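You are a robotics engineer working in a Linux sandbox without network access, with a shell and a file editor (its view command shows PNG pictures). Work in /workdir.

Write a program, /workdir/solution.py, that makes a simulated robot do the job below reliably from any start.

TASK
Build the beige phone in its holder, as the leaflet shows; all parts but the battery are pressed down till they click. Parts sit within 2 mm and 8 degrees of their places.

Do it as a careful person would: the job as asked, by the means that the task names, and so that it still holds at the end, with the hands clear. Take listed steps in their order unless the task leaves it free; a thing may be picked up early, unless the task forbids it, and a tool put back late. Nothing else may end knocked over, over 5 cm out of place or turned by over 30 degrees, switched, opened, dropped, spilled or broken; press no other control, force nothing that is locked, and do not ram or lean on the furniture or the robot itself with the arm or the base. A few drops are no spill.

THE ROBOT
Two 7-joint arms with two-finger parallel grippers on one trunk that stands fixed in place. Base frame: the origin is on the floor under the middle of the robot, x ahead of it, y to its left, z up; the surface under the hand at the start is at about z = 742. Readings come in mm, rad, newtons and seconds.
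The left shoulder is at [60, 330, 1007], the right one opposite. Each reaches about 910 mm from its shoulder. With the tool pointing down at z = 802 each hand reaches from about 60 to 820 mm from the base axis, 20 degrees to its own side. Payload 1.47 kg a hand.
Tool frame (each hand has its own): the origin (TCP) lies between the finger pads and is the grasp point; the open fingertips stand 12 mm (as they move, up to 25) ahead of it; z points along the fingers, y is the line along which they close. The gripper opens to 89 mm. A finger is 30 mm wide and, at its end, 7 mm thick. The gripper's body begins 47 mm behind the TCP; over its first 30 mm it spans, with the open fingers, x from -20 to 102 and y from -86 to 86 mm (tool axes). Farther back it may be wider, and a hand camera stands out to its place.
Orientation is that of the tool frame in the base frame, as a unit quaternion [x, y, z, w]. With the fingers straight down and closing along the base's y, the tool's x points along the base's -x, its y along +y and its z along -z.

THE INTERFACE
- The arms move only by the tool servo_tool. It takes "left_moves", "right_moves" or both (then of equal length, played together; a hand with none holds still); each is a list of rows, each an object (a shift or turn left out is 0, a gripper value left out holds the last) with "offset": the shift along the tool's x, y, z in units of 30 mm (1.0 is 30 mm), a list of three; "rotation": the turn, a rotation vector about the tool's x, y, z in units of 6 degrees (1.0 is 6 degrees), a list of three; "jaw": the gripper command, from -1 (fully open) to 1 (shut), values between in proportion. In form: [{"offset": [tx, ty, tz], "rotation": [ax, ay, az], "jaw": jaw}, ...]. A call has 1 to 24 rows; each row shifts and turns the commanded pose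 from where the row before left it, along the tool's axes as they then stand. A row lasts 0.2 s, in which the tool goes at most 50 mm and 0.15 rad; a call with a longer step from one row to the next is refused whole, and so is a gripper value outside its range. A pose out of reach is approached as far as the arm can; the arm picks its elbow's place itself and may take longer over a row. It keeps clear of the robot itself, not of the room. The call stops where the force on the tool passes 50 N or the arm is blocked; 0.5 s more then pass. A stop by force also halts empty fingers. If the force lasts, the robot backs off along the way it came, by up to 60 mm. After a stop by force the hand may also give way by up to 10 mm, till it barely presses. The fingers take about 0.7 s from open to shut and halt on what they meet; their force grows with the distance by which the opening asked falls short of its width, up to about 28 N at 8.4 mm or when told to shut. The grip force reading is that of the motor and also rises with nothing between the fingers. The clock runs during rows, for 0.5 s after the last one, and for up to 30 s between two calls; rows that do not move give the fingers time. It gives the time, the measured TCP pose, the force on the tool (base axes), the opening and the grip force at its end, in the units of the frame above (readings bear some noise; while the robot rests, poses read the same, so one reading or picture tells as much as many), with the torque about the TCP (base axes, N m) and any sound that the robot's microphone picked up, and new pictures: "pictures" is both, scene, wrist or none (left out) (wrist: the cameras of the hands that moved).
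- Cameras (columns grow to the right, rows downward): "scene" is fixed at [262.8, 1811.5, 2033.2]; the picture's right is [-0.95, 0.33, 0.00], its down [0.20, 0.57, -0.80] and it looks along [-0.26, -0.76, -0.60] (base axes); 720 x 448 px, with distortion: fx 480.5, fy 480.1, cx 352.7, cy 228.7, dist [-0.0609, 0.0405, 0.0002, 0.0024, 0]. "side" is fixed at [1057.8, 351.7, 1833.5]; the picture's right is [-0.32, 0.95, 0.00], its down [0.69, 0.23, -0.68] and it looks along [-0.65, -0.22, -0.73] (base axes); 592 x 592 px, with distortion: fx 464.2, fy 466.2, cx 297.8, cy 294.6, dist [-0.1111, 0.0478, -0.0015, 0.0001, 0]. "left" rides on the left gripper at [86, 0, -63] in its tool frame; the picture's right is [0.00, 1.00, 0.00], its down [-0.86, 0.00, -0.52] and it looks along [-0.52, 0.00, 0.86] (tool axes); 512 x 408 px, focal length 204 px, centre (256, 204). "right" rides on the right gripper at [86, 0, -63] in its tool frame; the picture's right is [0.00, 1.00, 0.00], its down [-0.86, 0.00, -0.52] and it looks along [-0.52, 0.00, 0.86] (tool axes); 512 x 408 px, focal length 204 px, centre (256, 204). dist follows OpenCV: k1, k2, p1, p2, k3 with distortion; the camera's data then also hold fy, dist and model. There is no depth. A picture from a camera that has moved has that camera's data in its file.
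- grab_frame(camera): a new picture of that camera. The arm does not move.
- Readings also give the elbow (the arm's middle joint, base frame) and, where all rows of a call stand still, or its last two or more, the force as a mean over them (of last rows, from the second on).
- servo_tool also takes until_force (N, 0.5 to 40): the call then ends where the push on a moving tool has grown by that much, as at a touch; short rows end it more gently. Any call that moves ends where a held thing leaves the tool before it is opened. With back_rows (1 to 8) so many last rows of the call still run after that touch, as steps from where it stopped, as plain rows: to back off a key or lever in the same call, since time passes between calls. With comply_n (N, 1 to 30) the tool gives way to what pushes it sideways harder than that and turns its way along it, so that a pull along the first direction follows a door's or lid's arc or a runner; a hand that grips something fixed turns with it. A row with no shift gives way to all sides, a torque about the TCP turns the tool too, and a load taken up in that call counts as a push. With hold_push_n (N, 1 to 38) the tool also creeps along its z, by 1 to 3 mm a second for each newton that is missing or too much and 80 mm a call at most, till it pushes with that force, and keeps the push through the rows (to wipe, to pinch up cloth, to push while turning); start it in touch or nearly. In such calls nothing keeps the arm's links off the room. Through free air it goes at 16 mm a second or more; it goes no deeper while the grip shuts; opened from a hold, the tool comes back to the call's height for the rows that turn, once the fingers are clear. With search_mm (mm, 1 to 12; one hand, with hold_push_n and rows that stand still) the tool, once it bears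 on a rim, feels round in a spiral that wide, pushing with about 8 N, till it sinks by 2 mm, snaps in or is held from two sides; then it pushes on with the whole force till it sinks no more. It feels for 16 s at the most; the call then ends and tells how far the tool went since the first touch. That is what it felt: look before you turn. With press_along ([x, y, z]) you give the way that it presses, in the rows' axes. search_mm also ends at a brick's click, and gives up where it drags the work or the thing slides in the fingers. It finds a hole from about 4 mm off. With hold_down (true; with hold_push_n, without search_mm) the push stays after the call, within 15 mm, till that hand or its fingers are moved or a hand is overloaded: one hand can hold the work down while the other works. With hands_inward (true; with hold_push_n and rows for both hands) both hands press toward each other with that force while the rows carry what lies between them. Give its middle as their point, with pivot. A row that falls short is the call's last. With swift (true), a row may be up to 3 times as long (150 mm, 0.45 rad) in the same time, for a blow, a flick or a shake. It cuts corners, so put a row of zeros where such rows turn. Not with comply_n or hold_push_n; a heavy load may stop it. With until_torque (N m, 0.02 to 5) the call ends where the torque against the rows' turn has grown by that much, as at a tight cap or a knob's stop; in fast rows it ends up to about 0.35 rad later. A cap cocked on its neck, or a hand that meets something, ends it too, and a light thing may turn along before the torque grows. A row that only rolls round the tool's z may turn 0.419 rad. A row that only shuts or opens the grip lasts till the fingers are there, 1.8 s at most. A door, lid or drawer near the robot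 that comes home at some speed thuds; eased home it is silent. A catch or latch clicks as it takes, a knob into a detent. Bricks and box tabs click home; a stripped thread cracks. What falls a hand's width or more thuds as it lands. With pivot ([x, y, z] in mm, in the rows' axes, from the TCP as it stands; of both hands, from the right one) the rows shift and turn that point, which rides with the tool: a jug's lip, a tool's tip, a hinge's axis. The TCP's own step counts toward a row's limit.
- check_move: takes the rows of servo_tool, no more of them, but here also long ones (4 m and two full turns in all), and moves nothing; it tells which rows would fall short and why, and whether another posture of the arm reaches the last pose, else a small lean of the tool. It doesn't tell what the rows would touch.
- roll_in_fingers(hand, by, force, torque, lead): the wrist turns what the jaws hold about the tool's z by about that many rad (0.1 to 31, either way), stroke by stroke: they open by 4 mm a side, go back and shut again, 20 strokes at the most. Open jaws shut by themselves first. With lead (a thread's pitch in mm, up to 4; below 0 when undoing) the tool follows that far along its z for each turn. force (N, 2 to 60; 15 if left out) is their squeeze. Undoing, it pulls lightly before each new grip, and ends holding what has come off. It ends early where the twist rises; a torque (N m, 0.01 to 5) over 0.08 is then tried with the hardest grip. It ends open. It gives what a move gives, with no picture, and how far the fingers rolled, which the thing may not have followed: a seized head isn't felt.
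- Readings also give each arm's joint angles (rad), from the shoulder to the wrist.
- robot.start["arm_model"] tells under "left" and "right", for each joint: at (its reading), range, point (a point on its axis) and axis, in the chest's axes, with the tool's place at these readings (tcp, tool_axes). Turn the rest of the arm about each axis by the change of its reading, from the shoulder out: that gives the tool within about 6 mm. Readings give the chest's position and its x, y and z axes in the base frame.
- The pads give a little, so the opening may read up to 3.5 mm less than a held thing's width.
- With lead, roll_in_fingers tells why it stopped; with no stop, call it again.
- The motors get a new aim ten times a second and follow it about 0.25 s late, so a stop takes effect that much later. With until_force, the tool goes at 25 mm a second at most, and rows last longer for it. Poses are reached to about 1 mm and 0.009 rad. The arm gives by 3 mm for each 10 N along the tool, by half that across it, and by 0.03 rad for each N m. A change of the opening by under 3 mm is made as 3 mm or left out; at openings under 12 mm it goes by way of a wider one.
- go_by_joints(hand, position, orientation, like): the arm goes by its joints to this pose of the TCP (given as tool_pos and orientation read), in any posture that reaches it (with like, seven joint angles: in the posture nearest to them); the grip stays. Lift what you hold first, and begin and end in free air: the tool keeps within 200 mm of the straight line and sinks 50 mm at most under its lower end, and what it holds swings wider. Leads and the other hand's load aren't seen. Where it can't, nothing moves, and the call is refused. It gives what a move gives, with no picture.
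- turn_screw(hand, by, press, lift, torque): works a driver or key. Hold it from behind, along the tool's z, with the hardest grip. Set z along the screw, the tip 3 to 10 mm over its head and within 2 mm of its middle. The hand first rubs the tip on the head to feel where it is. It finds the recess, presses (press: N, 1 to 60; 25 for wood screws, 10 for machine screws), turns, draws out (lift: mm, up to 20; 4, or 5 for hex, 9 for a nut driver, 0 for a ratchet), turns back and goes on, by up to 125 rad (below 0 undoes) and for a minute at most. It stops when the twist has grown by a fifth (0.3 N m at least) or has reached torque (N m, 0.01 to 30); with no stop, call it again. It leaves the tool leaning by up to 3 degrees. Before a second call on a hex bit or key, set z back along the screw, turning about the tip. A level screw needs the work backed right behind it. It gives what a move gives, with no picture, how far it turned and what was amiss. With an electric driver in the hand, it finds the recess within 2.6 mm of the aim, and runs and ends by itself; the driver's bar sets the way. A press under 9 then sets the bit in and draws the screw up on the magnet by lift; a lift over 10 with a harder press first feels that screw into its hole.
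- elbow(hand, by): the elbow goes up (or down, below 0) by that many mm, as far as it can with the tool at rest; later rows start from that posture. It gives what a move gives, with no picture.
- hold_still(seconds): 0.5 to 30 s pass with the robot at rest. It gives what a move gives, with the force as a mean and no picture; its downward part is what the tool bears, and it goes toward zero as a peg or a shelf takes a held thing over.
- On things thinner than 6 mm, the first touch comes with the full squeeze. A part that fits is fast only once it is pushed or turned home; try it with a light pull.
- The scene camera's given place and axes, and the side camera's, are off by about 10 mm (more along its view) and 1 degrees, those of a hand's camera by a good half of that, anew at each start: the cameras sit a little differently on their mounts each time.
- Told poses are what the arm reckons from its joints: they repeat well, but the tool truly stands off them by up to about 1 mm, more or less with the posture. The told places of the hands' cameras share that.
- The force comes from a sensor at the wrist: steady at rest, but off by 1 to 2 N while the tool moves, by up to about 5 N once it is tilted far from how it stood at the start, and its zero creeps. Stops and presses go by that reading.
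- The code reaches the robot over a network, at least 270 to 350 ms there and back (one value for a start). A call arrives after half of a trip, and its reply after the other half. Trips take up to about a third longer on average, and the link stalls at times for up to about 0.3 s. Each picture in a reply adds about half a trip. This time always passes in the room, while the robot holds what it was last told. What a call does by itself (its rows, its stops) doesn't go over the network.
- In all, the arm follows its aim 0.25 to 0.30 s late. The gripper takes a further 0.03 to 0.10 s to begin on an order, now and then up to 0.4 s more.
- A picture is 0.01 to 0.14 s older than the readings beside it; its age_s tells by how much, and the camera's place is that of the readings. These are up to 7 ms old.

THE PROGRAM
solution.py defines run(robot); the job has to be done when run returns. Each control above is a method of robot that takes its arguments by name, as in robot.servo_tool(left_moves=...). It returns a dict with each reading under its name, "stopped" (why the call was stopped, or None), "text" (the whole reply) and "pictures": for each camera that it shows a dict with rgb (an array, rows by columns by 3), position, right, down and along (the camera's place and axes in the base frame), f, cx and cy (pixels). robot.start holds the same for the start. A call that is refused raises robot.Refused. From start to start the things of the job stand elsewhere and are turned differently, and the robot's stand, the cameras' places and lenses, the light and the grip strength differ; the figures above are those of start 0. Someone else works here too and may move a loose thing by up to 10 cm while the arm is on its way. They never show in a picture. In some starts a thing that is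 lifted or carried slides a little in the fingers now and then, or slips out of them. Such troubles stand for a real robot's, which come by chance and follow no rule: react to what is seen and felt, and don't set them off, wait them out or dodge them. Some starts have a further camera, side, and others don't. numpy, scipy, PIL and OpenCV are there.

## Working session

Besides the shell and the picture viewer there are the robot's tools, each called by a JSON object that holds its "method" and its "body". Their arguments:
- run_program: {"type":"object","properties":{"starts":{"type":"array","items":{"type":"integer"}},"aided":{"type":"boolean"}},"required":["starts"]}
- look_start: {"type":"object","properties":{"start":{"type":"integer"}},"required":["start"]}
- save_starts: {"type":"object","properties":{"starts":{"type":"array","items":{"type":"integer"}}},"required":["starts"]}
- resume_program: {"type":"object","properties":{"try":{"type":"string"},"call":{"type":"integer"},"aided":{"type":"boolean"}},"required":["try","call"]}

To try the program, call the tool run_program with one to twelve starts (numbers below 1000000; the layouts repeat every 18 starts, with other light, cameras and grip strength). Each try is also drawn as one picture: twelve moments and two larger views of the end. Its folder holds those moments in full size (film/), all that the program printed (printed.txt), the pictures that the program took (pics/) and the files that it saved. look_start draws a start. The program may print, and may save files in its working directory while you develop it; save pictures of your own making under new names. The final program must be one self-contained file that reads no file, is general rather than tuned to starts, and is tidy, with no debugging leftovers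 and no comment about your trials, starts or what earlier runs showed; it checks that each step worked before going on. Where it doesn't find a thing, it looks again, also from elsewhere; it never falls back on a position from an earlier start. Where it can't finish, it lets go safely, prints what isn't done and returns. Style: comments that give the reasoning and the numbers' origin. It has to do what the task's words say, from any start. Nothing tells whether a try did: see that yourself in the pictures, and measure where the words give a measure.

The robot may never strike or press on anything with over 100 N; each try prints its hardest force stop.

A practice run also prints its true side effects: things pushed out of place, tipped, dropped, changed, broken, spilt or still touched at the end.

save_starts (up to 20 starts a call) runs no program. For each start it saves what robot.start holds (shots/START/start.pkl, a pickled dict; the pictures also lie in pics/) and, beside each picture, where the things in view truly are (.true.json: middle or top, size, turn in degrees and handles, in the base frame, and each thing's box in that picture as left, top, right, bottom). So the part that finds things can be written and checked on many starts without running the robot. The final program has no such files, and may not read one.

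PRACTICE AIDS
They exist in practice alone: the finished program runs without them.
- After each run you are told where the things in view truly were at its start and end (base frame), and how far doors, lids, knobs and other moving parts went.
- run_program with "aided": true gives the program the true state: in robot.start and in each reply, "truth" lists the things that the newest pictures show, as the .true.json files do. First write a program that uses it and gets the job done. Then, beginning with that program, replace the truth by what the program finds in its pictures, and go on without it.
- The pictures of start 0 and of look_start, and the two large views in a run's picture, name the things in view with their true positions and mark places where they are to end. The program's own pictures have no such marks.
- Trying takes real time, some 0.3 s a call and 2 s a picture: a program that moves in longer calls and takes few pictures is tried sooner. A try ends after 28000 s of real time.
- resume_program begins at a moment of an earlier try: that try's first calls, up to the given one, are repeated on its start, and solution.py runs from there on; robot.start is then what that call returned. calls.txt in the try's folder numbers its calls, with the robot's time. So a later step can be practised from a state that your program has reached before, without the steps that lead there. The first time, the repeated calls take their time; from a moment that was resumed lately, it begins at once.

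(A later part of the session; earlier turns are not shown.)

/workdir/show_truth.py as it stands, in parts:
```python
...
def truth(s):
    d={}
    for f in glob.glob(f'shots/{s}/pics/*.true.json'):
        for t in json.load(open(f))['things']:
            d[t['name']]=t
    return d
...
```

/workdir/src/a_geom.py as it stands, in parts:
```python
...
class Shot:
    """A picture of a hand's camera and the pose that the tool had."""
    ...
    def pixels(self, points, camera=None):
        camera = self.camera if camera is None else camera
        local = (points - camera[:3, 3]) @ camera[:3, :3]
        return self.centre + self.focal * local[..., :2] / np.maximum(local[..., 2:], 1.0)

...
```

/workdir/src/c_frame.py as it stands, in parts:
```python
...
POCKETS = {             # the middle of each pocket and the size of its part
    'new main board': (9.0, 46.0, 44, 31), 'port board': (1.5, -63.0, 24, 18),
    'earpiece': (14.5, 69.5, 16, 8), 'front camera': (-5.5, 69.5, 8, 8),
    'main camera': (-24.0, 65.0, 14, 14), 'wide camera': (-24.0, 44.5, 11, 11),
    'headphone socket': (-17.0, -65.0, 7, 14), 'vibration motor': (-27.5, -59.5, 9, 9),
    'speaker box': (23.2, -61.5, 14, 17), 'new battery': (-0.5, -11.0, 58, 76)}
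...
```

{"method": "run_program", "body": {"starts": [0,1,2,3,4,5,6,7,9,12,14,15], "aided": true}}

```text
start 0: the program ran to its end; ended at 275 s after 120 calls; force stops 0; side effects: none; picture: runs/009_start0/film.png
truly, at the start (base frame, mm): new battery middle [667.0, -7.0, 752.0], turned -135.0 degrees; new main board middle [420.0, -141.0, 744.0], turned -147.0 degrees; port board middle [379.0, -113.0, 744.0], turned -146.0 degrees; earpiece middle [425.0, 46.0, 745.0], turned -134.0 degrees; front camera middle [428.0, 4.0, 745.0], turned 138.0 degrees; main camera middle [497.0, -86.0, 746.0], turned 157.0 degrees; wide camera middle [374.0, 46.0, 745.0], turned 168.0 degrees; headphone socket middle [357.0, -11.0, 752.0], turned -135.0 degrees; speaker box middle [390.0, 128.0, 745.0], turned -124.0 degrees; flex cable middle [530.0, 88.0, 745.0], turned -138.0 degrees; upper cover middle [545.0, 276.0, 745.0], turned -28.0 degrees; lower cover middle [298.0, -83.0, 747.0], turned -74.0 degrees; back shell middle [674.0, 104.0, 751.0], turned 45.0 degrees; camera window middle [432.0, 107.0, 749.0], turned -135.0 degrees; charger board middle [689.0, 315.0, 757.0], turned -135.0 degrees; contact frame middle [753.0, 251.0, 748.0], turned -135.0 degrees
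truly, at the end (base frame, mm): new battery middle [667.0, -7.0, 752.0], turned -135.0 degrees; new main board middle [420.0, -141.0, 744.0], turned -147.0 degrees; port board middle [379.0, -113.0, 744.0], turned -146.0 degrees; front camera middle [428.0, 4.0, 745.0], turned 138.0 degrees; main camera middle [497.0, -86.0, 746.0], turned 157.0 degrees; wide camera middle [374.0, 46.0, 745.0], turned 168.0 degrees; headphone socket middle [357.0, -11.0, 752.0], turned -135.0 degrees; vibration motor middle [491.0, -253.0, 744.0], turned 154.0 degrees; speaker box middle [390.0, 128.0, 745.0], turned -124.0 degrees; flex cable middle [530.0, 88.0, 745.0], turned -138.0 degrees; upper cover middle [545.0, 276.0, 745.0], turned -28.0 degrees; lower cover middle [298.0, -83.0, 747.0], turned -74.0 degrees; back shell middle [674.0, 104.0, 751.0], turned 45.0 degrees; camera window middle [432.0, 107.0, 749.0], turned -135.0 degrees

start 1: the program ran to its end; ended at 290 s after 124 calls; force stops 0; side effects: none; picture: runs/009_start1/film.png
truly, at the start (base frame, mm): new battery middle [804.0, 142.0, 752.0], turned -146.0 degrees; new main board middle [528.0, -36.0, 749.0], turned -104.0 degrees; port board middle [710.0, -48.0, 744.0], turned -150.0 degrees; main camera middle [417.0, 58.0, 746.0], turned -2.0 degrees; wide camera middle [467.0, 148.0, 745.0], turned 106.0 degrees; headphone socket middle [498.0, 131.0, 752.0], turned -135.0 degrees; speaker box middle [524.0, 80.0, 745.0], turned -128.0 degrees; flex cable middle [897.0, 262.0, 745.0], turned 36.0 degrees; upper cover middle [713.0, 426.0, 745.0], turned 112.0 degrees; lower cover middle [548.0, 165.0, 743.0], turned -142.0 degrees; back shell middle [774.0, 320.0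, 751.0], turned -31.0 degrees; camera window middle [574.0, 263.0, 751.0], turned -138.0 degrees
truly, at the end (base frame, mm): new battery middle [804.0, 142.0, 752.0], turned -146.0 degrees; new main board middle [528.0, -36.0, 749.0], turned -104.0 degrees; port board middle [710.0, -48.0, 744.0], turned -150.0 degrees; earpiece middle [619.0, 67.0, 745.0], turned -134.0 degrees; front camera middle [621.0, 360.0, 745.0], turned 121.0 degrees; main camera middle [417.0, 58.0, 746.0], turned -2.0 degrees; wide camera middle [467.0, 148.0, 745.0], turned 106.0 degrees; headphone socket middle [498.0, 131.0, 752.0], turned -135.0 degrees; speaker box middle [524.0, 80.0, 745.0], turned -128.0 degrees; flex cable middle [897.0, 262.0, 745.0], turned 36.0 degrees; upper cover middle [713.0, 426.0, 745.0], turned 112.0 degrees; lower cover middle [548.0, 165.0, 743.0], turned -142.0 degrees; back shell middle [774.0, 320.0, 751.0], turned -31.0 degrees; camera window middle [574.0, 263.0, 751.0], turned -138.0 degrees

start 2: the program ran to its end; ended at 290 s after 124 calls; force stops 0; side effects: none; picture: runs/009_start2/film.png
truly, at the start (base frame, mm): new battery middle [772.0, -35.0, 752.0], turned -136.0 degrees; new main board middle [460.0, -151.0, 751.0], turned -156.0 degrees; port board middle [645.0, -195.0, 744.0], turned -143.0 degrees; earpiece middle [576.0, -186.0, 745.0], turned -163.0 degrees; front camera middle [486.0, 14.0, 745.0], turned 70.0 degrees; main camera middle [372.0, -78.0, 746.0], turned 55.0 degrees; wide camera middle [448.0, -214.0, 745.0], turned -15.0 degrees; headphone socket middle [463.0, -46.0, 752.0], turned -135.0 degrees; speaker box middle [486.0, 74.0, 745.0], turned -135.0 degrees;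 flex cable middle [663.0, 36.0, 745.0], turned -138.0 degrees; upper cover middle [675.0, 255.0, 745.0], turned -71.0 degrees; lower cover middle [854.0, 54.0, 743.0], turned 58.0 degrees; back shell middle [772.0, 105.0, 751.0], turned -47.0 degrees; camera window middle [561.0, 83.0, 748.0], turned -169.0 degrees; leaflet middle [869.0, -208.0, 873.0], turned -135.0 degrees
truly, at the end (base frame, mm): new battery middle [772.0, -35.0, 752.0], turned -136.0 degrees; new main board middle [460.0, -151.0, 751.0], turned -156.0 degrees; earpiece middle [576.0, -186.0, 745.0], turned -163.0 degrees; main camera middle [372.0, -78.0, 746.0], turned 55.0 degrees; wide camera middle [448.0, -214.0, 745.0], turned -15.0 degrees; headphone socket middle [463.0, -46.0, 752.0], turned -135.0 degrees; speaker box middle [486.0, 74.0, 745.0], turned -135.0 degrees; flex cable middle [663.0, 36.0, 745.0], turned -138.0 degrees; upper cover middle [675.0, 255.0, 745.0], turned -71.0 degrees; lower cover middle [854.0, 54.0, 743.0], turned 58.0 degrees; back shell middle [772.0, 105.0, 751.0], turned -47.0 degrees; camera window middle [548.0, 135.0, 744.0], turned -147.0 degrees

start 3: the program ran to its end; ended at 285 s after 126 calls; force stops 0; side effects: none; picture: runs/009_start3/film.png
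truly, at the start (base frame, mm): new battery middle [766.0, 105.0, 752.0], turned -139.0 degrees; new main board middle [678.0, -73.0, 744.0], turned -100.0 degrees; port board middle [532.0, -43.0, 744.0], turned -147.0 degrees; earpiece middle [581.0, -26.0, 745.0], turned -162.0 degrees; main camera middle [623.0, 22.0, 749.0], turned -117.0 degrees; wide camera middle [411.0, 137.0, 745.0], turned 172.0 degrees; headphone socket middle [463.0, 96.0, 752.0], turned -135.0 degrees; speaker box middle [598.0, 217.0, 745.0], turned -160.0 degrees; flex cable middle [592.0, 291.0, 746.0], turned -114.0 degrees; upper cover middle [699.0, 299.0, 745.0], turned -20.0 degrees; lower cover middle [460.0, 32.0, 743.0], turned 121.0 degrees; back shell middle [862.0, 191.0, 751.0], turned -134.0 degrees; camera window middle [515.0, 169.0, 749.0], turned -131.0 degrees
truly, at the end (base frame, mm): new battery middle [766.0, 105.0, 752.0], turned -139.0 degrees; new main board middle [678.0, -73.0, 744.0], turned -100.0 degrees; port board middle [532.0, -43.0, 744.0], turned -147.0 degrees; earpiece middle [581.0, -26.0, 745.0], turned -162.0 degrees; front camera middle [712.0, 237.0, 745.0], turned -19.0 degrees; main camera middle [623.0, 22.0, 749.0], turned -117.0 degrees; wide camera middle [411.0, 137.0, 745.0], turned 172.0 degrees; headphone socket middle [463.0, 96.0, 752.0], turned -135.0 degrees; vibration motor middle [516.0, 81.0, 744.0], turned 79.0 degrees; speaker box middle [598.0, 217.0, 745.0], turned -160.0 degrees; flex cable middle [592.0, 291.0, 746.0], turned -114.0 degrees; upper cover middle [699.0, 299.0, 745.0], turned -20.0 degrees; lower cover middle [460.0, 32.0, 743.0], turned 121.0 degrees; back shell middle [862.0, 191.0, 751.0], turned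 -134.0 degrees; camera window middle [515.0, 169.0, 749.0], turned -131.0 degrees

start 4: the program ran to its end; ended at 280 s after 121 calls; force stops 0; side effects: none; picture: runs/009_start4/film.png
truly, at the start (base frame, mm): new battery middle [666.0, -1.0, 752.0], turned -140.0 degrees; new main board middle [378.0, -180.0, 748.0], turned -101.0 degrees; port board middle [532.0, -183.0, 744.0], turned -146.0 degrees; earpiece middle [452.0, -52.0, 745.0], turned -160.0 degrees; front camera middle [456.0, 121.0, 745.0], turned 89.0 degrees; main camera middle [592.0, 36.0, 746.0], turned -173.0 degrees; wide camera middle [534.0, 151.0, 745.0], turned 33.0 degrees; headphone socket middle [357.0, -11.0, 752.0], turned -135.0 degrees; vibration motor middle [306.0, -38.0, 744.0], turned -141.0 degrees; speaker box middle [375.0, 28.0, 745.0], turned -109.0 degrees; flex cable middle [527.0, 221.0, 744.0], turned 57.0 degrees; upper cover middle [363.0, 108.0, 744.0], turned 127.0 degrees; lower cover middle [351.0, -115.0, 747.0], turned -152.0 degrees; back shell middle [678.0, 152.0, 751.0], turned -118.0 degrees; camera window middle [438.0, 113.0, 751.0], turned -135.0 degrees; leaflet middle [744.0, -263.0, 873.0], turned -130.0 degrees
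truly, at the end (base frame, mm): new battery middle [666.0, -1.0, 752.0], turned -140.0 degrees; new main board middle [378.0, -180.0, 748.0], turned -101.0 degrees; port board middle [532.0, -183.0, 744.0], turned -146.0 degrees; earpiece middle [452.0, -52.0, 745.0], turned -160.0 degrees; main camera middle [592.0, 36.0, 746.0], turned -173.0 degrees; wide camera middle [534.0, 151.0, 745.0], turned 33.0 degrees; headphone socket middle [357.0, -11.0, 752.0], turned -135.0 degrees; vibration motor middle [306.0, -38.0, 744.0], turned -141.0 degrees; speaker box middle [375.0, 28.0, 745.0], turned -109.0 degrees; flex cable middle [527.0, 221.0, 744.0], turned 57.0 degrees; upper cover middle [363.0, 108.0, 744.0], turned 127.0 degrees; lower cover middle [351.0, -115.0, 747.0], turned -152.0 degrees; back shell middle [678.0, 152.0, 751.0], turned -118.0 degrees; camera window middle [438.0, 113.0, 751.0], turned -135.0 degrees

start 5: the program ran to its end; ended at 275 s after 117 calls; force stops 0; side effects: none; picture: runs/009_start5/film.png
truly, at the start (base frame, mm): new battery middle [803.0, 62.0, 752.0], turned -135.0 degrees; new main board middle [518.0, -119.0, 744.0], turned -110.0 degrees; port board middle [640.0, -81.0, 751.0], turned -135.0 degrees; earpiece middle [560.0, 8.0, 746.0], turned -150.0 degrees; main camera middle [719.0, -83.0, 746.0], turned -48.0 degrees; headphone socket middle [498.0, 60.0, 752.0], turned -135.0 degrees; vibration motor middle [373.0, 9.0, 744.0], turned -123.0 degrees; speaker box middle [528.0, 181.0, 745.0], turned -130.0 degrees; flex cable middle [700.0, 146.0, 747.0], turned 53.0 degrees; upper cover middle [721.0, 357.0, 745.0], turned -27.0 degrees; lower cover middle [705.0, 264.0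, 743.0], turned 9.0 degrees; back shell middle [829.0, 182.0, 751.0], turned -143.0 degrees; camera window middle [643.0, 234.0, 751.0], turned -142.0 degrees
truly, at the end (base frame, mm): new battery middle [803.0, 62.0, 752.0], turned -135.0 degrees; new main board middle [518.0, -119.0, 744.0], turned -110.0 degrees; port board middle [640.0, -81.0, 751.0], turned -135.0 degrees; earpiece middle [560.0, 8.0, 746.0], turned -150.0 degrees; wide camera middle [736.0, 174.0, 745.0], turned 36.0 degrees; headphone socket middle [498.0, 60.0, 752.0], turned -135.0 degrees; vibration motor middle [373.0, 9.0, 744.0], turned -123.0 degrees; speaker box middle [528.0, 181.0, 745.0], turned -130.0 degrees; flex cable middle [700.0, 146.0, 747.0], turned 53.0 degrees; upper cover middle [721.0, 357.0, 745.0], turned -27.0 degrees; lower cover middle [705.0, 264.0, 743.0], turned 9.0 degrees; back shell middle [829.0, 182.0, 751.0], turned -143.0 degrees; camera window middle [643.0, 234.0, 751.0], turned -142.0 degrees

start 6: the program ran to its end; ended at 276 s after 120 calls; force stops 0; side effects: none; picture: runs/009_start6/film.png
truly, at the start (base frame, mm): new battery middle [695.0, 37.0, 752.0], turned -135.0 degrees; new main board middle [514.0, -197.0, 744.0], turned -140.0 degrees; port board middle [449.0, -89.0, 744.0], turned -163.0 degrees; earpiece middle [412.0, -45.0, 745.0], turned -151.0 degrees; front camera middle [524.0, -70.0, 745.0], turned 13.0 degrees; main camera middle [695.0, -94.0, 744.0], turned -135.0 degrees; wide camera middle [400.0, 66.0, 745.0], turned -25.0 degrees; headphone socket middle [392.0, 25.0, 752.0], turned -135.0 degrees; speaker box middle [450.0, 102.0, 749.0], turned -127.0 degrees; flex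 cable middle [628.0, 133.0, 745.0], turned -139.0 degrees; upper cover middle [638.0, 304.0, 745.0], turned 168.0 degrees; lower cover middle [527.0, 195.0, 747.0], turned -135.0 degrees; back shell middle [730.0, 136.0, 751.0], turned 53.0 degrees; camera window middle [471.0, 146.0, 751.0], turned -140.0 degrees; charger board middle [725.0, 350.0, 757.0], turned -135.0 degrees; leaflet middle [754.0, -206.0, 873.0], turned -140.0 degrees
truly, at the end (base frame, mm): new battery middle [695.0, 37.0, 752.0], turned -135.0 degrees; new main board middle [514.0, -197.0, 744.0], turned -140.0 degrees; port board middle [449.0, -89.0, 744.0], turned -163.0 degrees; earpiece middle [412.0, -45.0, 745.0], turned -151.0 degrees; front camera middle [524.0, -70.0, 745.0], turned 13.0 degrees; wide camera middle [400.0, 66.0, 745.0], turned -25.0 degrees; headphone socket middle [392.0, 25.0, 752.0], turned -135.0 degrees; vibration motor middle [539.0, 207.0, 752.0], turned 13.0 degrees; flex cable middle [628.0, 133.0, 745.0], turned -139.0 degrees; upper cover middle [638.0, 304.0, 745.0], turned 168.0 degrees; lower cover middle [527.0, 195.0, 747.0], turned -135.0 degrees; back shell middle [730.0, 136.0, 751.0], turned 53.0 degrees; camera window middle [471.0, 146.0, 751.0], turned -140.0 degrees

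start 7: the program ran to its end; ended at 292 s after 122 calls; force stops 0; side effects: none; picture: runs/009_start7/film.png
truly, at the start (base frame, mm): new battery middle [767.0, 96.0, 752.0], turned -130.0 degrees; new main board middle [673.0, -87.0, 744.0], turned -113.0 degrees; port board middle [728.0, -39.0, 743.0], turned -115.0 degrees; earpiece middle [506.0, -5.0, 745.0], turned -132.0 degrees; main camera middle [519.0, 255.0, 746.0], turned -28.0 degrees; headphone socket middle [463.0, 96.0, 752.0], turned -135.0 degrees; speaker box middle [534.0, 181.0, 745.0], turned -137.0 degrees; flex cable middle [476.0, -95.0, 745.0], turned 49.0 degrees; upper cover middle [615.0, 356.0, 745.0], turned -48.0 degrees; lower cover middle [599.0, 256.0, 747.0], turned 55.0 degrees; back shell middle [870.0, 175.0, 751.0], turned 40.0 degrees; camera window middle [492.0, 166.0, 747.0], turned -148.0 degrees
truly, at the end (base frame, mm): new battery middle [767.0, 96.0, 752.0], turned -130.0 degrees; new main board middle [673.0, -87.0, 744.0], turned -113.0 degrees; port board middle [728.0, -39.0, 743.0], turned -115.0 degrees; earpiece middle [506.0, -5.0, 745.0], turned -132.0 degrees; front camera middle [633.0, 33.0, 753.0], turned -32.0 degrees; main camera middle [547.0, 267.0, 746.0], turned -17.0 degrees; wide camera middle [743.0, 164.0, 745.0], turned -15.0 degrees; headphone socket middle [463.0, 96.0, 752.0], turned -135.0 degrees; vibration motor middle [538.0, 54.0, 744.0], turned 93.0 degrees; speaker box middle [534.0, 181.0, 745.0], turned -137.0 degrees; flex cable middle [476.0, -95.0, 745.0], turned 49.0 degrees; upper cover middle [615.0, 356.0, 745.0], turned -48.0 degrees; lower cover middle [599.0, 256.0, 747.0],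 turned 55.0 degrees; back shell middle [870.0, 175.0, 751.0], turned 40.0 degrees; camera window middle [492.0, 166.0, 747.0], turned -148.0 degrees

start 9: the program ran to its end; ended at 283 s after 122 calls; force stops 0; side effects: none; picture: runs/009_start9/film.png
truly, at the start (base frame, mm): new battery middle [731.0, 61.0, 752.0], turned -136.0 degrees; new main board middle [418.0, -76.0, 744.0], turned -126.0 degrees; port board middle [604.0, -113.0, 744.0], turned -113.0 degrees; earpiece middle [531.0, -21.0, 745.0], turned -126.0 degrees; front camera middle [392.0, 28.0, 745.0], turned -106.0 degrees; main camera middle [502.0, 120.0, 746.0], turned 29.0 degrees; headphone socket middle [428.0, 60.0, 752.0], turned -135.0 degrees; speaker box middle [475.0, 32.0, 748.0], turned -134.0 degrees; flex cable middle [619.0, 142.0, 745.0], turned 38.0 degrees; upper cover middle [642.0, 255.0, 745.0], turned 90.0 degrees; lower cover middle [559.0, 245.0, 747.0], turned 144.0 degrees; back shell middle [781.0, 202.0, 751.0], turned -148.0 degrees; camera window middle [488.0, 204.0, 747.0], turned -133.0 degrees; leaflet middle [817.0, -86.0, 873.0], turned -134.0 degrees
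truly, at the end (base frame, mm): new battery middle [731.0, 61.0, 752.0], turned -136.0 degrees; new main board middle [418.0, -76.0, 744.0], turned -126.0 degrees; earpiece middle [531.0, -21.0, 745.0], turned -126.0 degrees; front camera middle [392.0, 28.0, 745.0], turned -106.0 degrees; headphone socket middle [428.0, 60.0, 752.0], turned -135.0 degrees; vibration motor middle [516.0, -200.0, 744.0], turned -14.0 degrees; speaker box middle [517.0, 3.0, 745.0], turned -129.0 degrees; flex cable middle [619.0, 142.0, 745.0], turned 38.0 degrees; upper cover middle [642.0, 255.0, 745.0], turned 90.0 degrees; lower cover middle [559.0, 245.0, 747.0], turned 144.0 degrees; back shell middle [781.0, 202.0, 751.0], turned -148.0 degrees; camera window middle [488.0, 204.0, 747.0], turned -133.0 degrees

start 12: the program ran to its end; ended at 268 s after 120 calls; force stops 0; side effects: none; picture: runs/009_start12/film.png
truly, at the start (base frame, mm): new battery middle [666.0, 119.0, 752.0], turned -96.0 degrees; new main board middle [599.0, -204.0, 749.0], turned -97.0 degrees; port board middle [636.0, -70.0, 744.0], turned -80.0 degrees; earpiece middle [586.0, -135.0, 745.0], turned -83.0 degrees; front camera middle [454.0, 42.0, 745.0], turned -90.0 degrees; main camera middle [417.0, 107.0, 749.0], turned 75.0 degrees; wide camera middle [489.0, -71.0, 745.0], turned -68.0 degrees; headphone socket middle [460.0, -105.0, 752.0], turned -90.0 degrees; vibration motor middle [393.0, -76.0, 744.0], turned -155.0 degrees; speaker box middle [418.0, -3.0, 745.0], turned -102.0 degrees; flex cable middle [522.0, 119.0, 747.0], turned -118.0 degrees; upper cover middle [401.0, 269.0, 745.0], turned -121.0 degrees; lower cover middle [419.0,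 140.0, 747.0], turned -68.0 degrees; back shell middle [601.0, 215.0, 751.0], turned -90.0 degrees; camera window middle [429.0, 41.0, 751.0], turned -102.0 degrees; charger board middle [465.0, 360.0, 757.0], turned -90.0 degrees
truly, at the end (base frame, mm): new battery middle [666.0, 119.0, 752.0], turned -96.0 degrees; new main board middle [599.0, -204.0, 749.0], turned -97.0 degrees; port board middle [636.0, -70.0, 744.0], turned -80.0 degrees; earpiece middle [586.0, -135.0, 745.0], turned -83.0 degrees; main camera middle [417.0, 107.0, 749.0], turned 75.0 degrees; wide camera middle [489.0, -71.0, 745.0], turned -68.0 degrees; headphone socket middle [460.0, -105.0, 752.0], turned -90.0 degrees; vibration motor middle [393.0, -76.0, 744.0], turned -155.0 degrees; speaker box middle [418.0, -3.0, 745.0], turned -102.0 degrees; flex cable middle [522.0, 119.0, 747.0], turned -118.0 degrees; upper cover middle [401.0, 269.0, 745.0], turned -121.0 degrees; lower cover middle [419.0, 140.0, 747.0], turned -68.0 degrees; back shell middle [601.0, 215.0, 751.0], turned -90.0 degrees; camera window middle [429.0, 41.0, 751.0], turned -102.0 degrees; charger board middle [465.0, 360.0, 757.0], turned -90.0 degrees; dust stopper middle [460.0, 460.0, 750.0], turned -90.0 degrees

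start 14: the program ran to its end; ended at 272 s after 121 calls; force stops 0; side effects: none; picture: runs/009_start14/film.png
truly, at the start (base frame, mm): new battery middle [701.0, -44.0, 752.0], turned -131.0 degrees; new main board middle [532.0, -276.0, 744.0], turned -111.0 degrees; port board middle [541.0, -145.0, 744.0], turned -124.0 degrees; earpiece middle [474.0, -102.0, 745.0], turned -136.0 degrees; main camera middle [663.0, -107.0, 748.0], turned 172.0 degrees; wide camera middle [427.0, -255.0, 745.0], turned -129.0 degrees; headphone socket middle [440.0, -89.0, 752.0], turned -147.0 degrees; vibration motor middle [481.0, -191.0, 744.0], turned 168.0 degrees; speaker box middle [400.0, 56.0, 745.0], turned -160.0 degrees; flex cable middle [593.0, 36.0, 747.0], turned 81.0 degrees; upper cover middle [792.0, 72.0, 745.0], turned -165.0 degrees; lower cover middle [671.0, -136.0, 743.0], turned -82.0 degrees; back shell middle [654.0, 161.0, 751.0], turned 137.0 degrees; camera window middle [469.0, 65.0, 748.0], turned -124.0 degrees; charger board middle [725.0, 279.0, 757.0], turned -135.0 degrees; contact frame middle [788.0, 216.0, 748.0], turned -135.0 degrees
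truly, at the end (base frame, mm): new battery middle [701.0, -44.0, 752.0], turned -131.0 degrees; new main board middle [532.0, -276.0, 744.0], turned -111.0 degrees; port board middle [541.0, -145.0, 744.0], turned -124.0 degrees; earpiece middle [474.0, -102.0, 745.0], turned -136.0 degrees; wide camera middle [427.0, -255.0, 745.0], turned -129.0 degrees; headphone socket middle [440.0, -89.0, 752.0], turned -147.0 degrees; vibration motor middle [481.0, -191.0, 744.0], turned 168.0 degrees; speaker box middle [333.0, 4.0, 745.0], turned -108.0 degrees; flex cable middle [593.0, 36.0, 747.0], turned 81.0 degrees; upper cover middle [792.0, 72.0, 745.0], turned -165.0 degrees; lower cover middle [671.0, -136.0, 743.0], turned -82.0 degrees; back shell middle [654.0, 161.0, 751.0], turned 137.0 degrees; camera window middle [469.0, 65.0, 748.0], turned -124.0 degrees

start 15: the program ran to its end; ended at 280 s after 120 calls; force stops 0; side effects: none; picture: runs/009_start15/film.png
truly, at the start (base frame, mm): new battery middle [803.0, 67.0, 752.0], turned -135.0 degrees; new main board middle [548.0, -116.0, 744.0], turned -129.0 degrees; port board middle [716.0, -93.0, 744.0], turned -115.0 degrees; earpiece middle [533.0, -20.0, 745.0], turned -139.0 degrees; main camera middle [631.0, -25.0, 746.0], turned 136.0 degrees; wide camera middle [553.0, 61.0, 745.0], turned 88.0 degrees; headphone socket middle [498.0, 60.0, 752.0], turned -135.0 degrees; vibration motor middle [388.0, 65.0, 744.0], turned -158.0 degrees; speaker box middle [481.0, 106.0, 745.0], turned -140.0 degrees; flex cable middle [715.0, 127.0, 745.0], turned 55.0 degrees; upper cover middle [465.0, 6.0, 746.0], turned -43.0 degrees; lower cover middle [644.0,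 289.0, 743.0], turned -73.0 degrees; back shell middle [851.0, 144.0, 751.0], turned 48.0 degrees; camera window middle [620.0, 205.0, 747.0], turned -115.0 degrees
truly, at the end (base frame, mm): new battery middle [803.0, 67.0, 752.0], turned -135.0 degrees; new main board middle [548.0, -116.0, 744.0], turned -129.0 degrees; port board middle [716.0, -93.0, 744.0], turned -115.0 degrees; earpiece middle [533.0, -20.0, 745.0], turned -139.0 degrees; front camera middle [614.0, -71.0, 745.0], turned 142.0 degrees; main camera middle [631.0, -25.0, 746.0], turned 136.0 degrees; wide camera middle [553.0, 61.0, 745.0], turned 88.0 degrees; headphone socket middle [498.0, 60.0, 752.0], turned -135.0 degrees; vibration motor middle [388.0, 65.0, 744.0], turned -158.0 degrees; speaker box middle [481.0, 106.0, 745.0], turned -140.0 degrees; flex cable middle [715.0, 127.0, 745.0], turned 55.0 degrees; upper cover middle [465.0, 6.0, 746.0], turned -43.0 degrees; lower cover middle [644.0, 289.0, 743.0], turned -73.0 degrees; back shell middle [851.0, 144.0, 751.0], turned 48.0 degrees; camera window middle [620.0, 205.0, 747.0], turned -115.0 degrees
```

```bash
cd /workdir; for d in runs/009_*; do echo $d; cat $d/out.txt | cut -c1-150; done
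```

```text
runs/009_start0
cal left [   2.62   -3.09   -5.67   -0.21   -0.02   -0.04  527.24  -16.34  767.64 -134.97] 0.10052697370399599
q 0.95 [0.6  0.58 0.55 0.51 0.49 0.58]
floor [  0.37 -24.89  -1.09] [ 0.1 -0.2 -0.1] [ 0.57 -0.52  0.59]
cal right [  -2.89   -8.06   -4.42    0.06   -0.03    0.08  526.26  -18.41  766.64 -135.  ] 0.10049529116271572
q 0.99 [0.58 0.51 0.49 0.56 0.49 0.54]
floor [ -0.08 -25.95  -1.72] [-0.3  0.2  0.5] [ 0.63 -1.18 -0.24]
t 275.2
runs/009_start1
cal left [   3.19   -1.34   -0.93    0.07   -0.11    0.08  667.65  124.05  767.08 -135.05] 0.10015750065663731
q 0.99 [0.66 0.57 0.6  0.55 0.5  0.57]
floor [  0.67 -25.22  -0.72] [ 0.  -0.3  0. ] [0.14 0.08 0.81]
MISS right None [ 1.92 -1.84 18.62] 59.16415702070876 [0.476, 1.356, 0.449, 0.353, -0.389, 1.323, -1.862]
MISS right None [8.89 2.39 1.66] 41.31044372697116 [0.859, 1.389, -0.452, 0.321, 0.161, 1.279, 1.58]
cal right [  -2.94    6.33  -14.54    0.23   -0.36    0.05  668.03  124.8   766.58 -135.11] 0.10008550250627124
q 1.0 [0.57 0.5  0.49 0.59 0.4  0.49]
t 289.6
runs/009_start12
cal left [ -0.09  -4.33   5.84   0.48   0.06  -0.02 585.01   9.79 767.51 -89.96] 0.10027223840208244
q 0.99 [0.65 0.63 0.58 0.69 0.55 0.67]
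floor [  0.04 -24.18  -1.12] [-0.3 -0.3  0.3] [0.32 0.24 0.67]
cal right [  1.98  -5.34  -9.39   0.02  -0.18   0.29 585.56   9.73 766.24 -89.94] 0.09999534873706484
q 1.0 [0.45 0.42 0.62 0.49 0.49 0.62]
floor [  0.43 -25.01  -0.78] [0.5 0.1 0.3] [ 1.35  0.22 -0.16]
t 267.4
runs/009_start14
cal left [  -7.31    3.03   -6.75   -0.61    0.06    0.82  561.14  -53.57  767.63 -134.92] 0.10026386872742776
q 0.99 [0.62 0.53 0.54 0.51 0.44 0.59]
floor [  0.1  -25.08  -1.6 ] [-0.2  0.3  0.9] [-0.07 -0.59  0.46]
cal right [  -1.4     2.16   -2.89   -0.31    0.39   -0.32  560.71  -53.32  765.59 -135.03] 0.10032624306638738
q 0.98 [0.52 0.53 0.5  0.57 0.59 0.57]
floor [  0.67 -24.47   0.44] [-0.3 -0.4  0.1] [-0.81 -1.   -0.32]
t 272.2
runs/009_start15
cal left [  -1.75    5.53    1.23   -0.07    0.06   -0.21  667.32   52.8   767.33 -135.03] 0.10028298729065277
q 0.98 [0.63 0.57 0.52 0.47 0.52 0.51]
MISS left None [ 8.45 43.11 10.49] 48.0905387394068 [0.199, 1.342, -0.056, 0.496, 0.051, 0.908, -0.742]
floor [ -0.64 -24.42  -1.78] [-0.5 -0.1  0.6] [ 0.36 -0.09  0.62]
cal right [   0.47    9.82    3.65   -0.27    0.31    0.    666.74   51.92  766.71 -135.01] 0.10012241575885739
q 1.0 [0.52 0.54 0.62 0.61 0.53 0.53]
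t 280.3
runs/009_start2
cal left [   3.26   -0.75    6.66   -0.28   -0.06    0.33  632.35  -52.89  767.1  -134.87] 0.09998603387357363
q 1.0 [0.53 0.62 0.58 0.54 0.5  0.51]
MISS left None [11.8  43.72  7.67] 49.87420465338649 [0.318, 1.445, -0.194, 0.312, 0.215, 0.981, -0.696]
floor [  0.   -25.23  -1.35] [0.3 0.2 0.9] [ 0.06 -0.28  0.42]
cal right [  -2.29    3.35    1.28   -0.21    0.73    0.16  633.73  -54.21  766.82 -135.24] 0.1002124080095399
q 0.98 [0.51 0.53 0.57 0.65 0.64 0.62]
floor [ -0.01 -24.96  -0.25] [-0.2 -1.7  0.5] [-0.04 -1.19 -0.25]
t 289.9
runs/009_start3
cal left [   5.98   -1.77   -1.4    -0.24   -0.27    0.28  631.91   87.97  767.32 -135.18] 0.10025581834837283
q 0.98 [0.69 0.56 0.58 0.56 0.49 0.59]
MISS left None [ 6.04 50.28 12.47] 58.27055392416887 [3.025, -1.522, -1.84, 0.456, -1.4, 1.066, -0.752]
floor [ -0.16 -24.3   -0.93] [ 0.2 -0.2 -0.3] [-0.09 -0.33  0.44]
cal right [   1.63   -3.51    9.97    0.43   -0.5     0.32  632.06   87.67  766.31 -134.99] 0.09999867662206618
q 1.0 [0.59 0.65 0.55 0.59 0.58 0.6 ]
floor [  0.23 -25.36  -0.88] [ 0.3 -0.1  0.3] [ 0.12 -1.08 -0.02]
t 285.2
runs/009_start4
cal left [  -1.63    2.9    -7.31   -0.42   -0.2     0.5   526.26  -17.3   767.38 -135.04] 0.10006836788359408
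q 1.0 [0.69 0.55 0.61 0.58 0.49 0.57]
floor [  0.44 -25.11  -1.76] [ 0.4 -0.1  0.5] [ 0.56 -0.46  0.26]
cal right [  -6.44   -2.02   -1.23    0.53   -0.09   -0.48  526.79  -17.94  766.89 -134.83] 0.10024538570699804
q 1.0 [0.65 0.61 0.64 0.7  0.61 0.65]
floor [ -0.34 -25.42  -1.59] [0.  0.3 0.3] [ 0.91 -0.64 -0.26]
t 279.6
runs/009_start5
cal left [  -4.24    0.97    0.2    -0.51   -0.21    0.07  668.15   53.92  767.29 -135.06] 0.10006611969728851
q 1.0 [0.59 0.62 0.56 0.54 0.56 0.6 ]
floor [  1.01 -24.12  -1.38] [ 0.4 -0.1  0.5] [0.45 0.05 0.57]
cal right [  -6.54   -1.53    3.92   -0.25    0.1     0.06  667.6    54.12  766.81 -134.9 ] 0.10026378388214141
q 0.99 [0.58 0.59 0.56 0.64 0.55 0.58]
t 274.8
runs/009_start6
cal left [  -1.03    0.96   -7.22   -0.02    0.47   -0.13  561.66   18.45  766.91 -135.02] 0.09993687129609796
q 1.0 [0.59 0.52 0.53 0.48 0.42 0.54]
floor [  0.63 -24.64  -1.83] [0.5 0.2 0.3] [ 0.31 -0.02  0.45]
cal right [   0.01   -3.22    0.11   -0.      0.08   -0.55  562.33   17.49  766.97 -135.08] 0.10012897438271118
q 1.0 [0.59 0.57 0.58 0.68 0.57 0.57]
floor [ -0.17 -25.17  -1.7 ] [0.  0.  0.1] [ 1.44 -0.3  -0.35]
t 276.1
runs/009_start7
cal left [  -1.45   -3.4     5.69   -0.08    0.6    -0.36  632.43   88.4   767.54 -134.92] 0.10002584092917388
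q 1.0 [0.64 0.57 0.58 0.56 0.54 0.54]
floor [  0.29 -24.16  -1.1 ] [ 0.3 -0.1  0.5] [0.46 0.03 0.68]
cal right [   3.72   -7.91   14.67    0.38    0.33    0.76  633.45   88.41  766.33 -134.92] 0.10011173974113774
q 0.99 [0.56 0.61 0.51 0.51 0.6  0.46]
floor [  0.71 -24.96  -1.11] [ 0.  -0.2  0.6] [ 1.42 -0.2  -0.44]
t 291.4
runs/009_start9
cal left [  -1.07    3.28   -1.69    0.16    0.18    0.54  597.01   54.38  766.91 -135.12] 0.19977551615185973
q 0.88 [0.64 0.57 0.56 0.51 0.48 0.57]
floor [  0.08 -24.99  -1.15] [ 0.  -0.3 -0.3] [ 0.28 -0.16  0.53]
cal right [  -0.42   -2.63   -4.75    0.18   -0.07    0.17  596.92   54.1   765.95 -135.07] 0.10005132079543344
q 1.0 [0.59 0.53 0.51 0.58 0.54 0.54]
floor [  0.13 -25.97  -1.04] [0.7 0.1 0.7] [ 0.98 -0.11 -0.31]
t 282.3
```

```bash
cd /workdir
cat > data.py <<'E'
import pickle,glob,re
for f in ('a_geom','b_arm','c_frame'): exec(open(f'/workdir/src/{f}.py').read())
np.set_printoptions(precision=2,suppress=True,linewidth=170)
class FakeArm: pass
def load(s,run='009'):
    log,cal=pickle.load(open(f'/workdir/runs/{run}_start{s}/log.pkl','rb'))
    arms={}
    for h,(m,p) in cal.items():
        a=arms[h]=FakeArm();a.mount=m;a.phone=p;a.side=h
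    S=[];T={}
    for l in log:
        if l['side'] not in arms: continue
        sh=Shot(arms[l['side']],l['pic'],l['opening']);sh.tag=l['tag'];T={**T,**{t['name']:t for t in l['truth'] or []}};sh.truth=T;S.append(sh)
    return S,arms
STARTS=[0,1,2,3,4,5,6,7,9,12,14,15]
NAMES=list(POCKETS)+['flex cable','upper cover','lower cover','back shell','camera window']
E
cat > t1.py <<'E'
from data import *
D={s:load(s)[0] for s in STARTS}
rows=[]
for n in ['earpiece','front camera','main camera','wide camera','headphone socket','vibration motor','speaker box','port board']:
    row=[]
    for s in STARTS:
        c=[x for x in D[s] if x.tag==n]
        ims=[]
        for x in c[:2]:
            uv=x.pixels(np.array(x.truth[n]['centre'],float))
            ims.append(cv2.resize(cv2.getRectSubPix(x.rgb,(56,56) if n!='port board' else (70,70),tuple(uv)),(120,120),interpolation=cv2.INTER_CUBIC))
        row.append(ims[s%2] if ims else np.zeros((120,120,3),'u1'))
    rows.append(np.hstack(row))
for n in ['new main board','camera window','upper cover','lower cover']:
    row=[]
    for s in STARTS:
        x=[x for x in D[s] if x.tag==n][s%2];uv=x.pixels(np.array(x.truth[n]['centre'],float))
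        row.append(cv2.resize(cv2.getRectSubPix(x.rgb,(140,140),tuple(uv)),(120,120),interpolation=cv2.INTER_AREA))
    rows.append(np.hstack(row))
cv2.imwrite('v/a.png',np.vstack(rows)[...,::-1])
E
python3 t1.py
```

```text
(no output)
```

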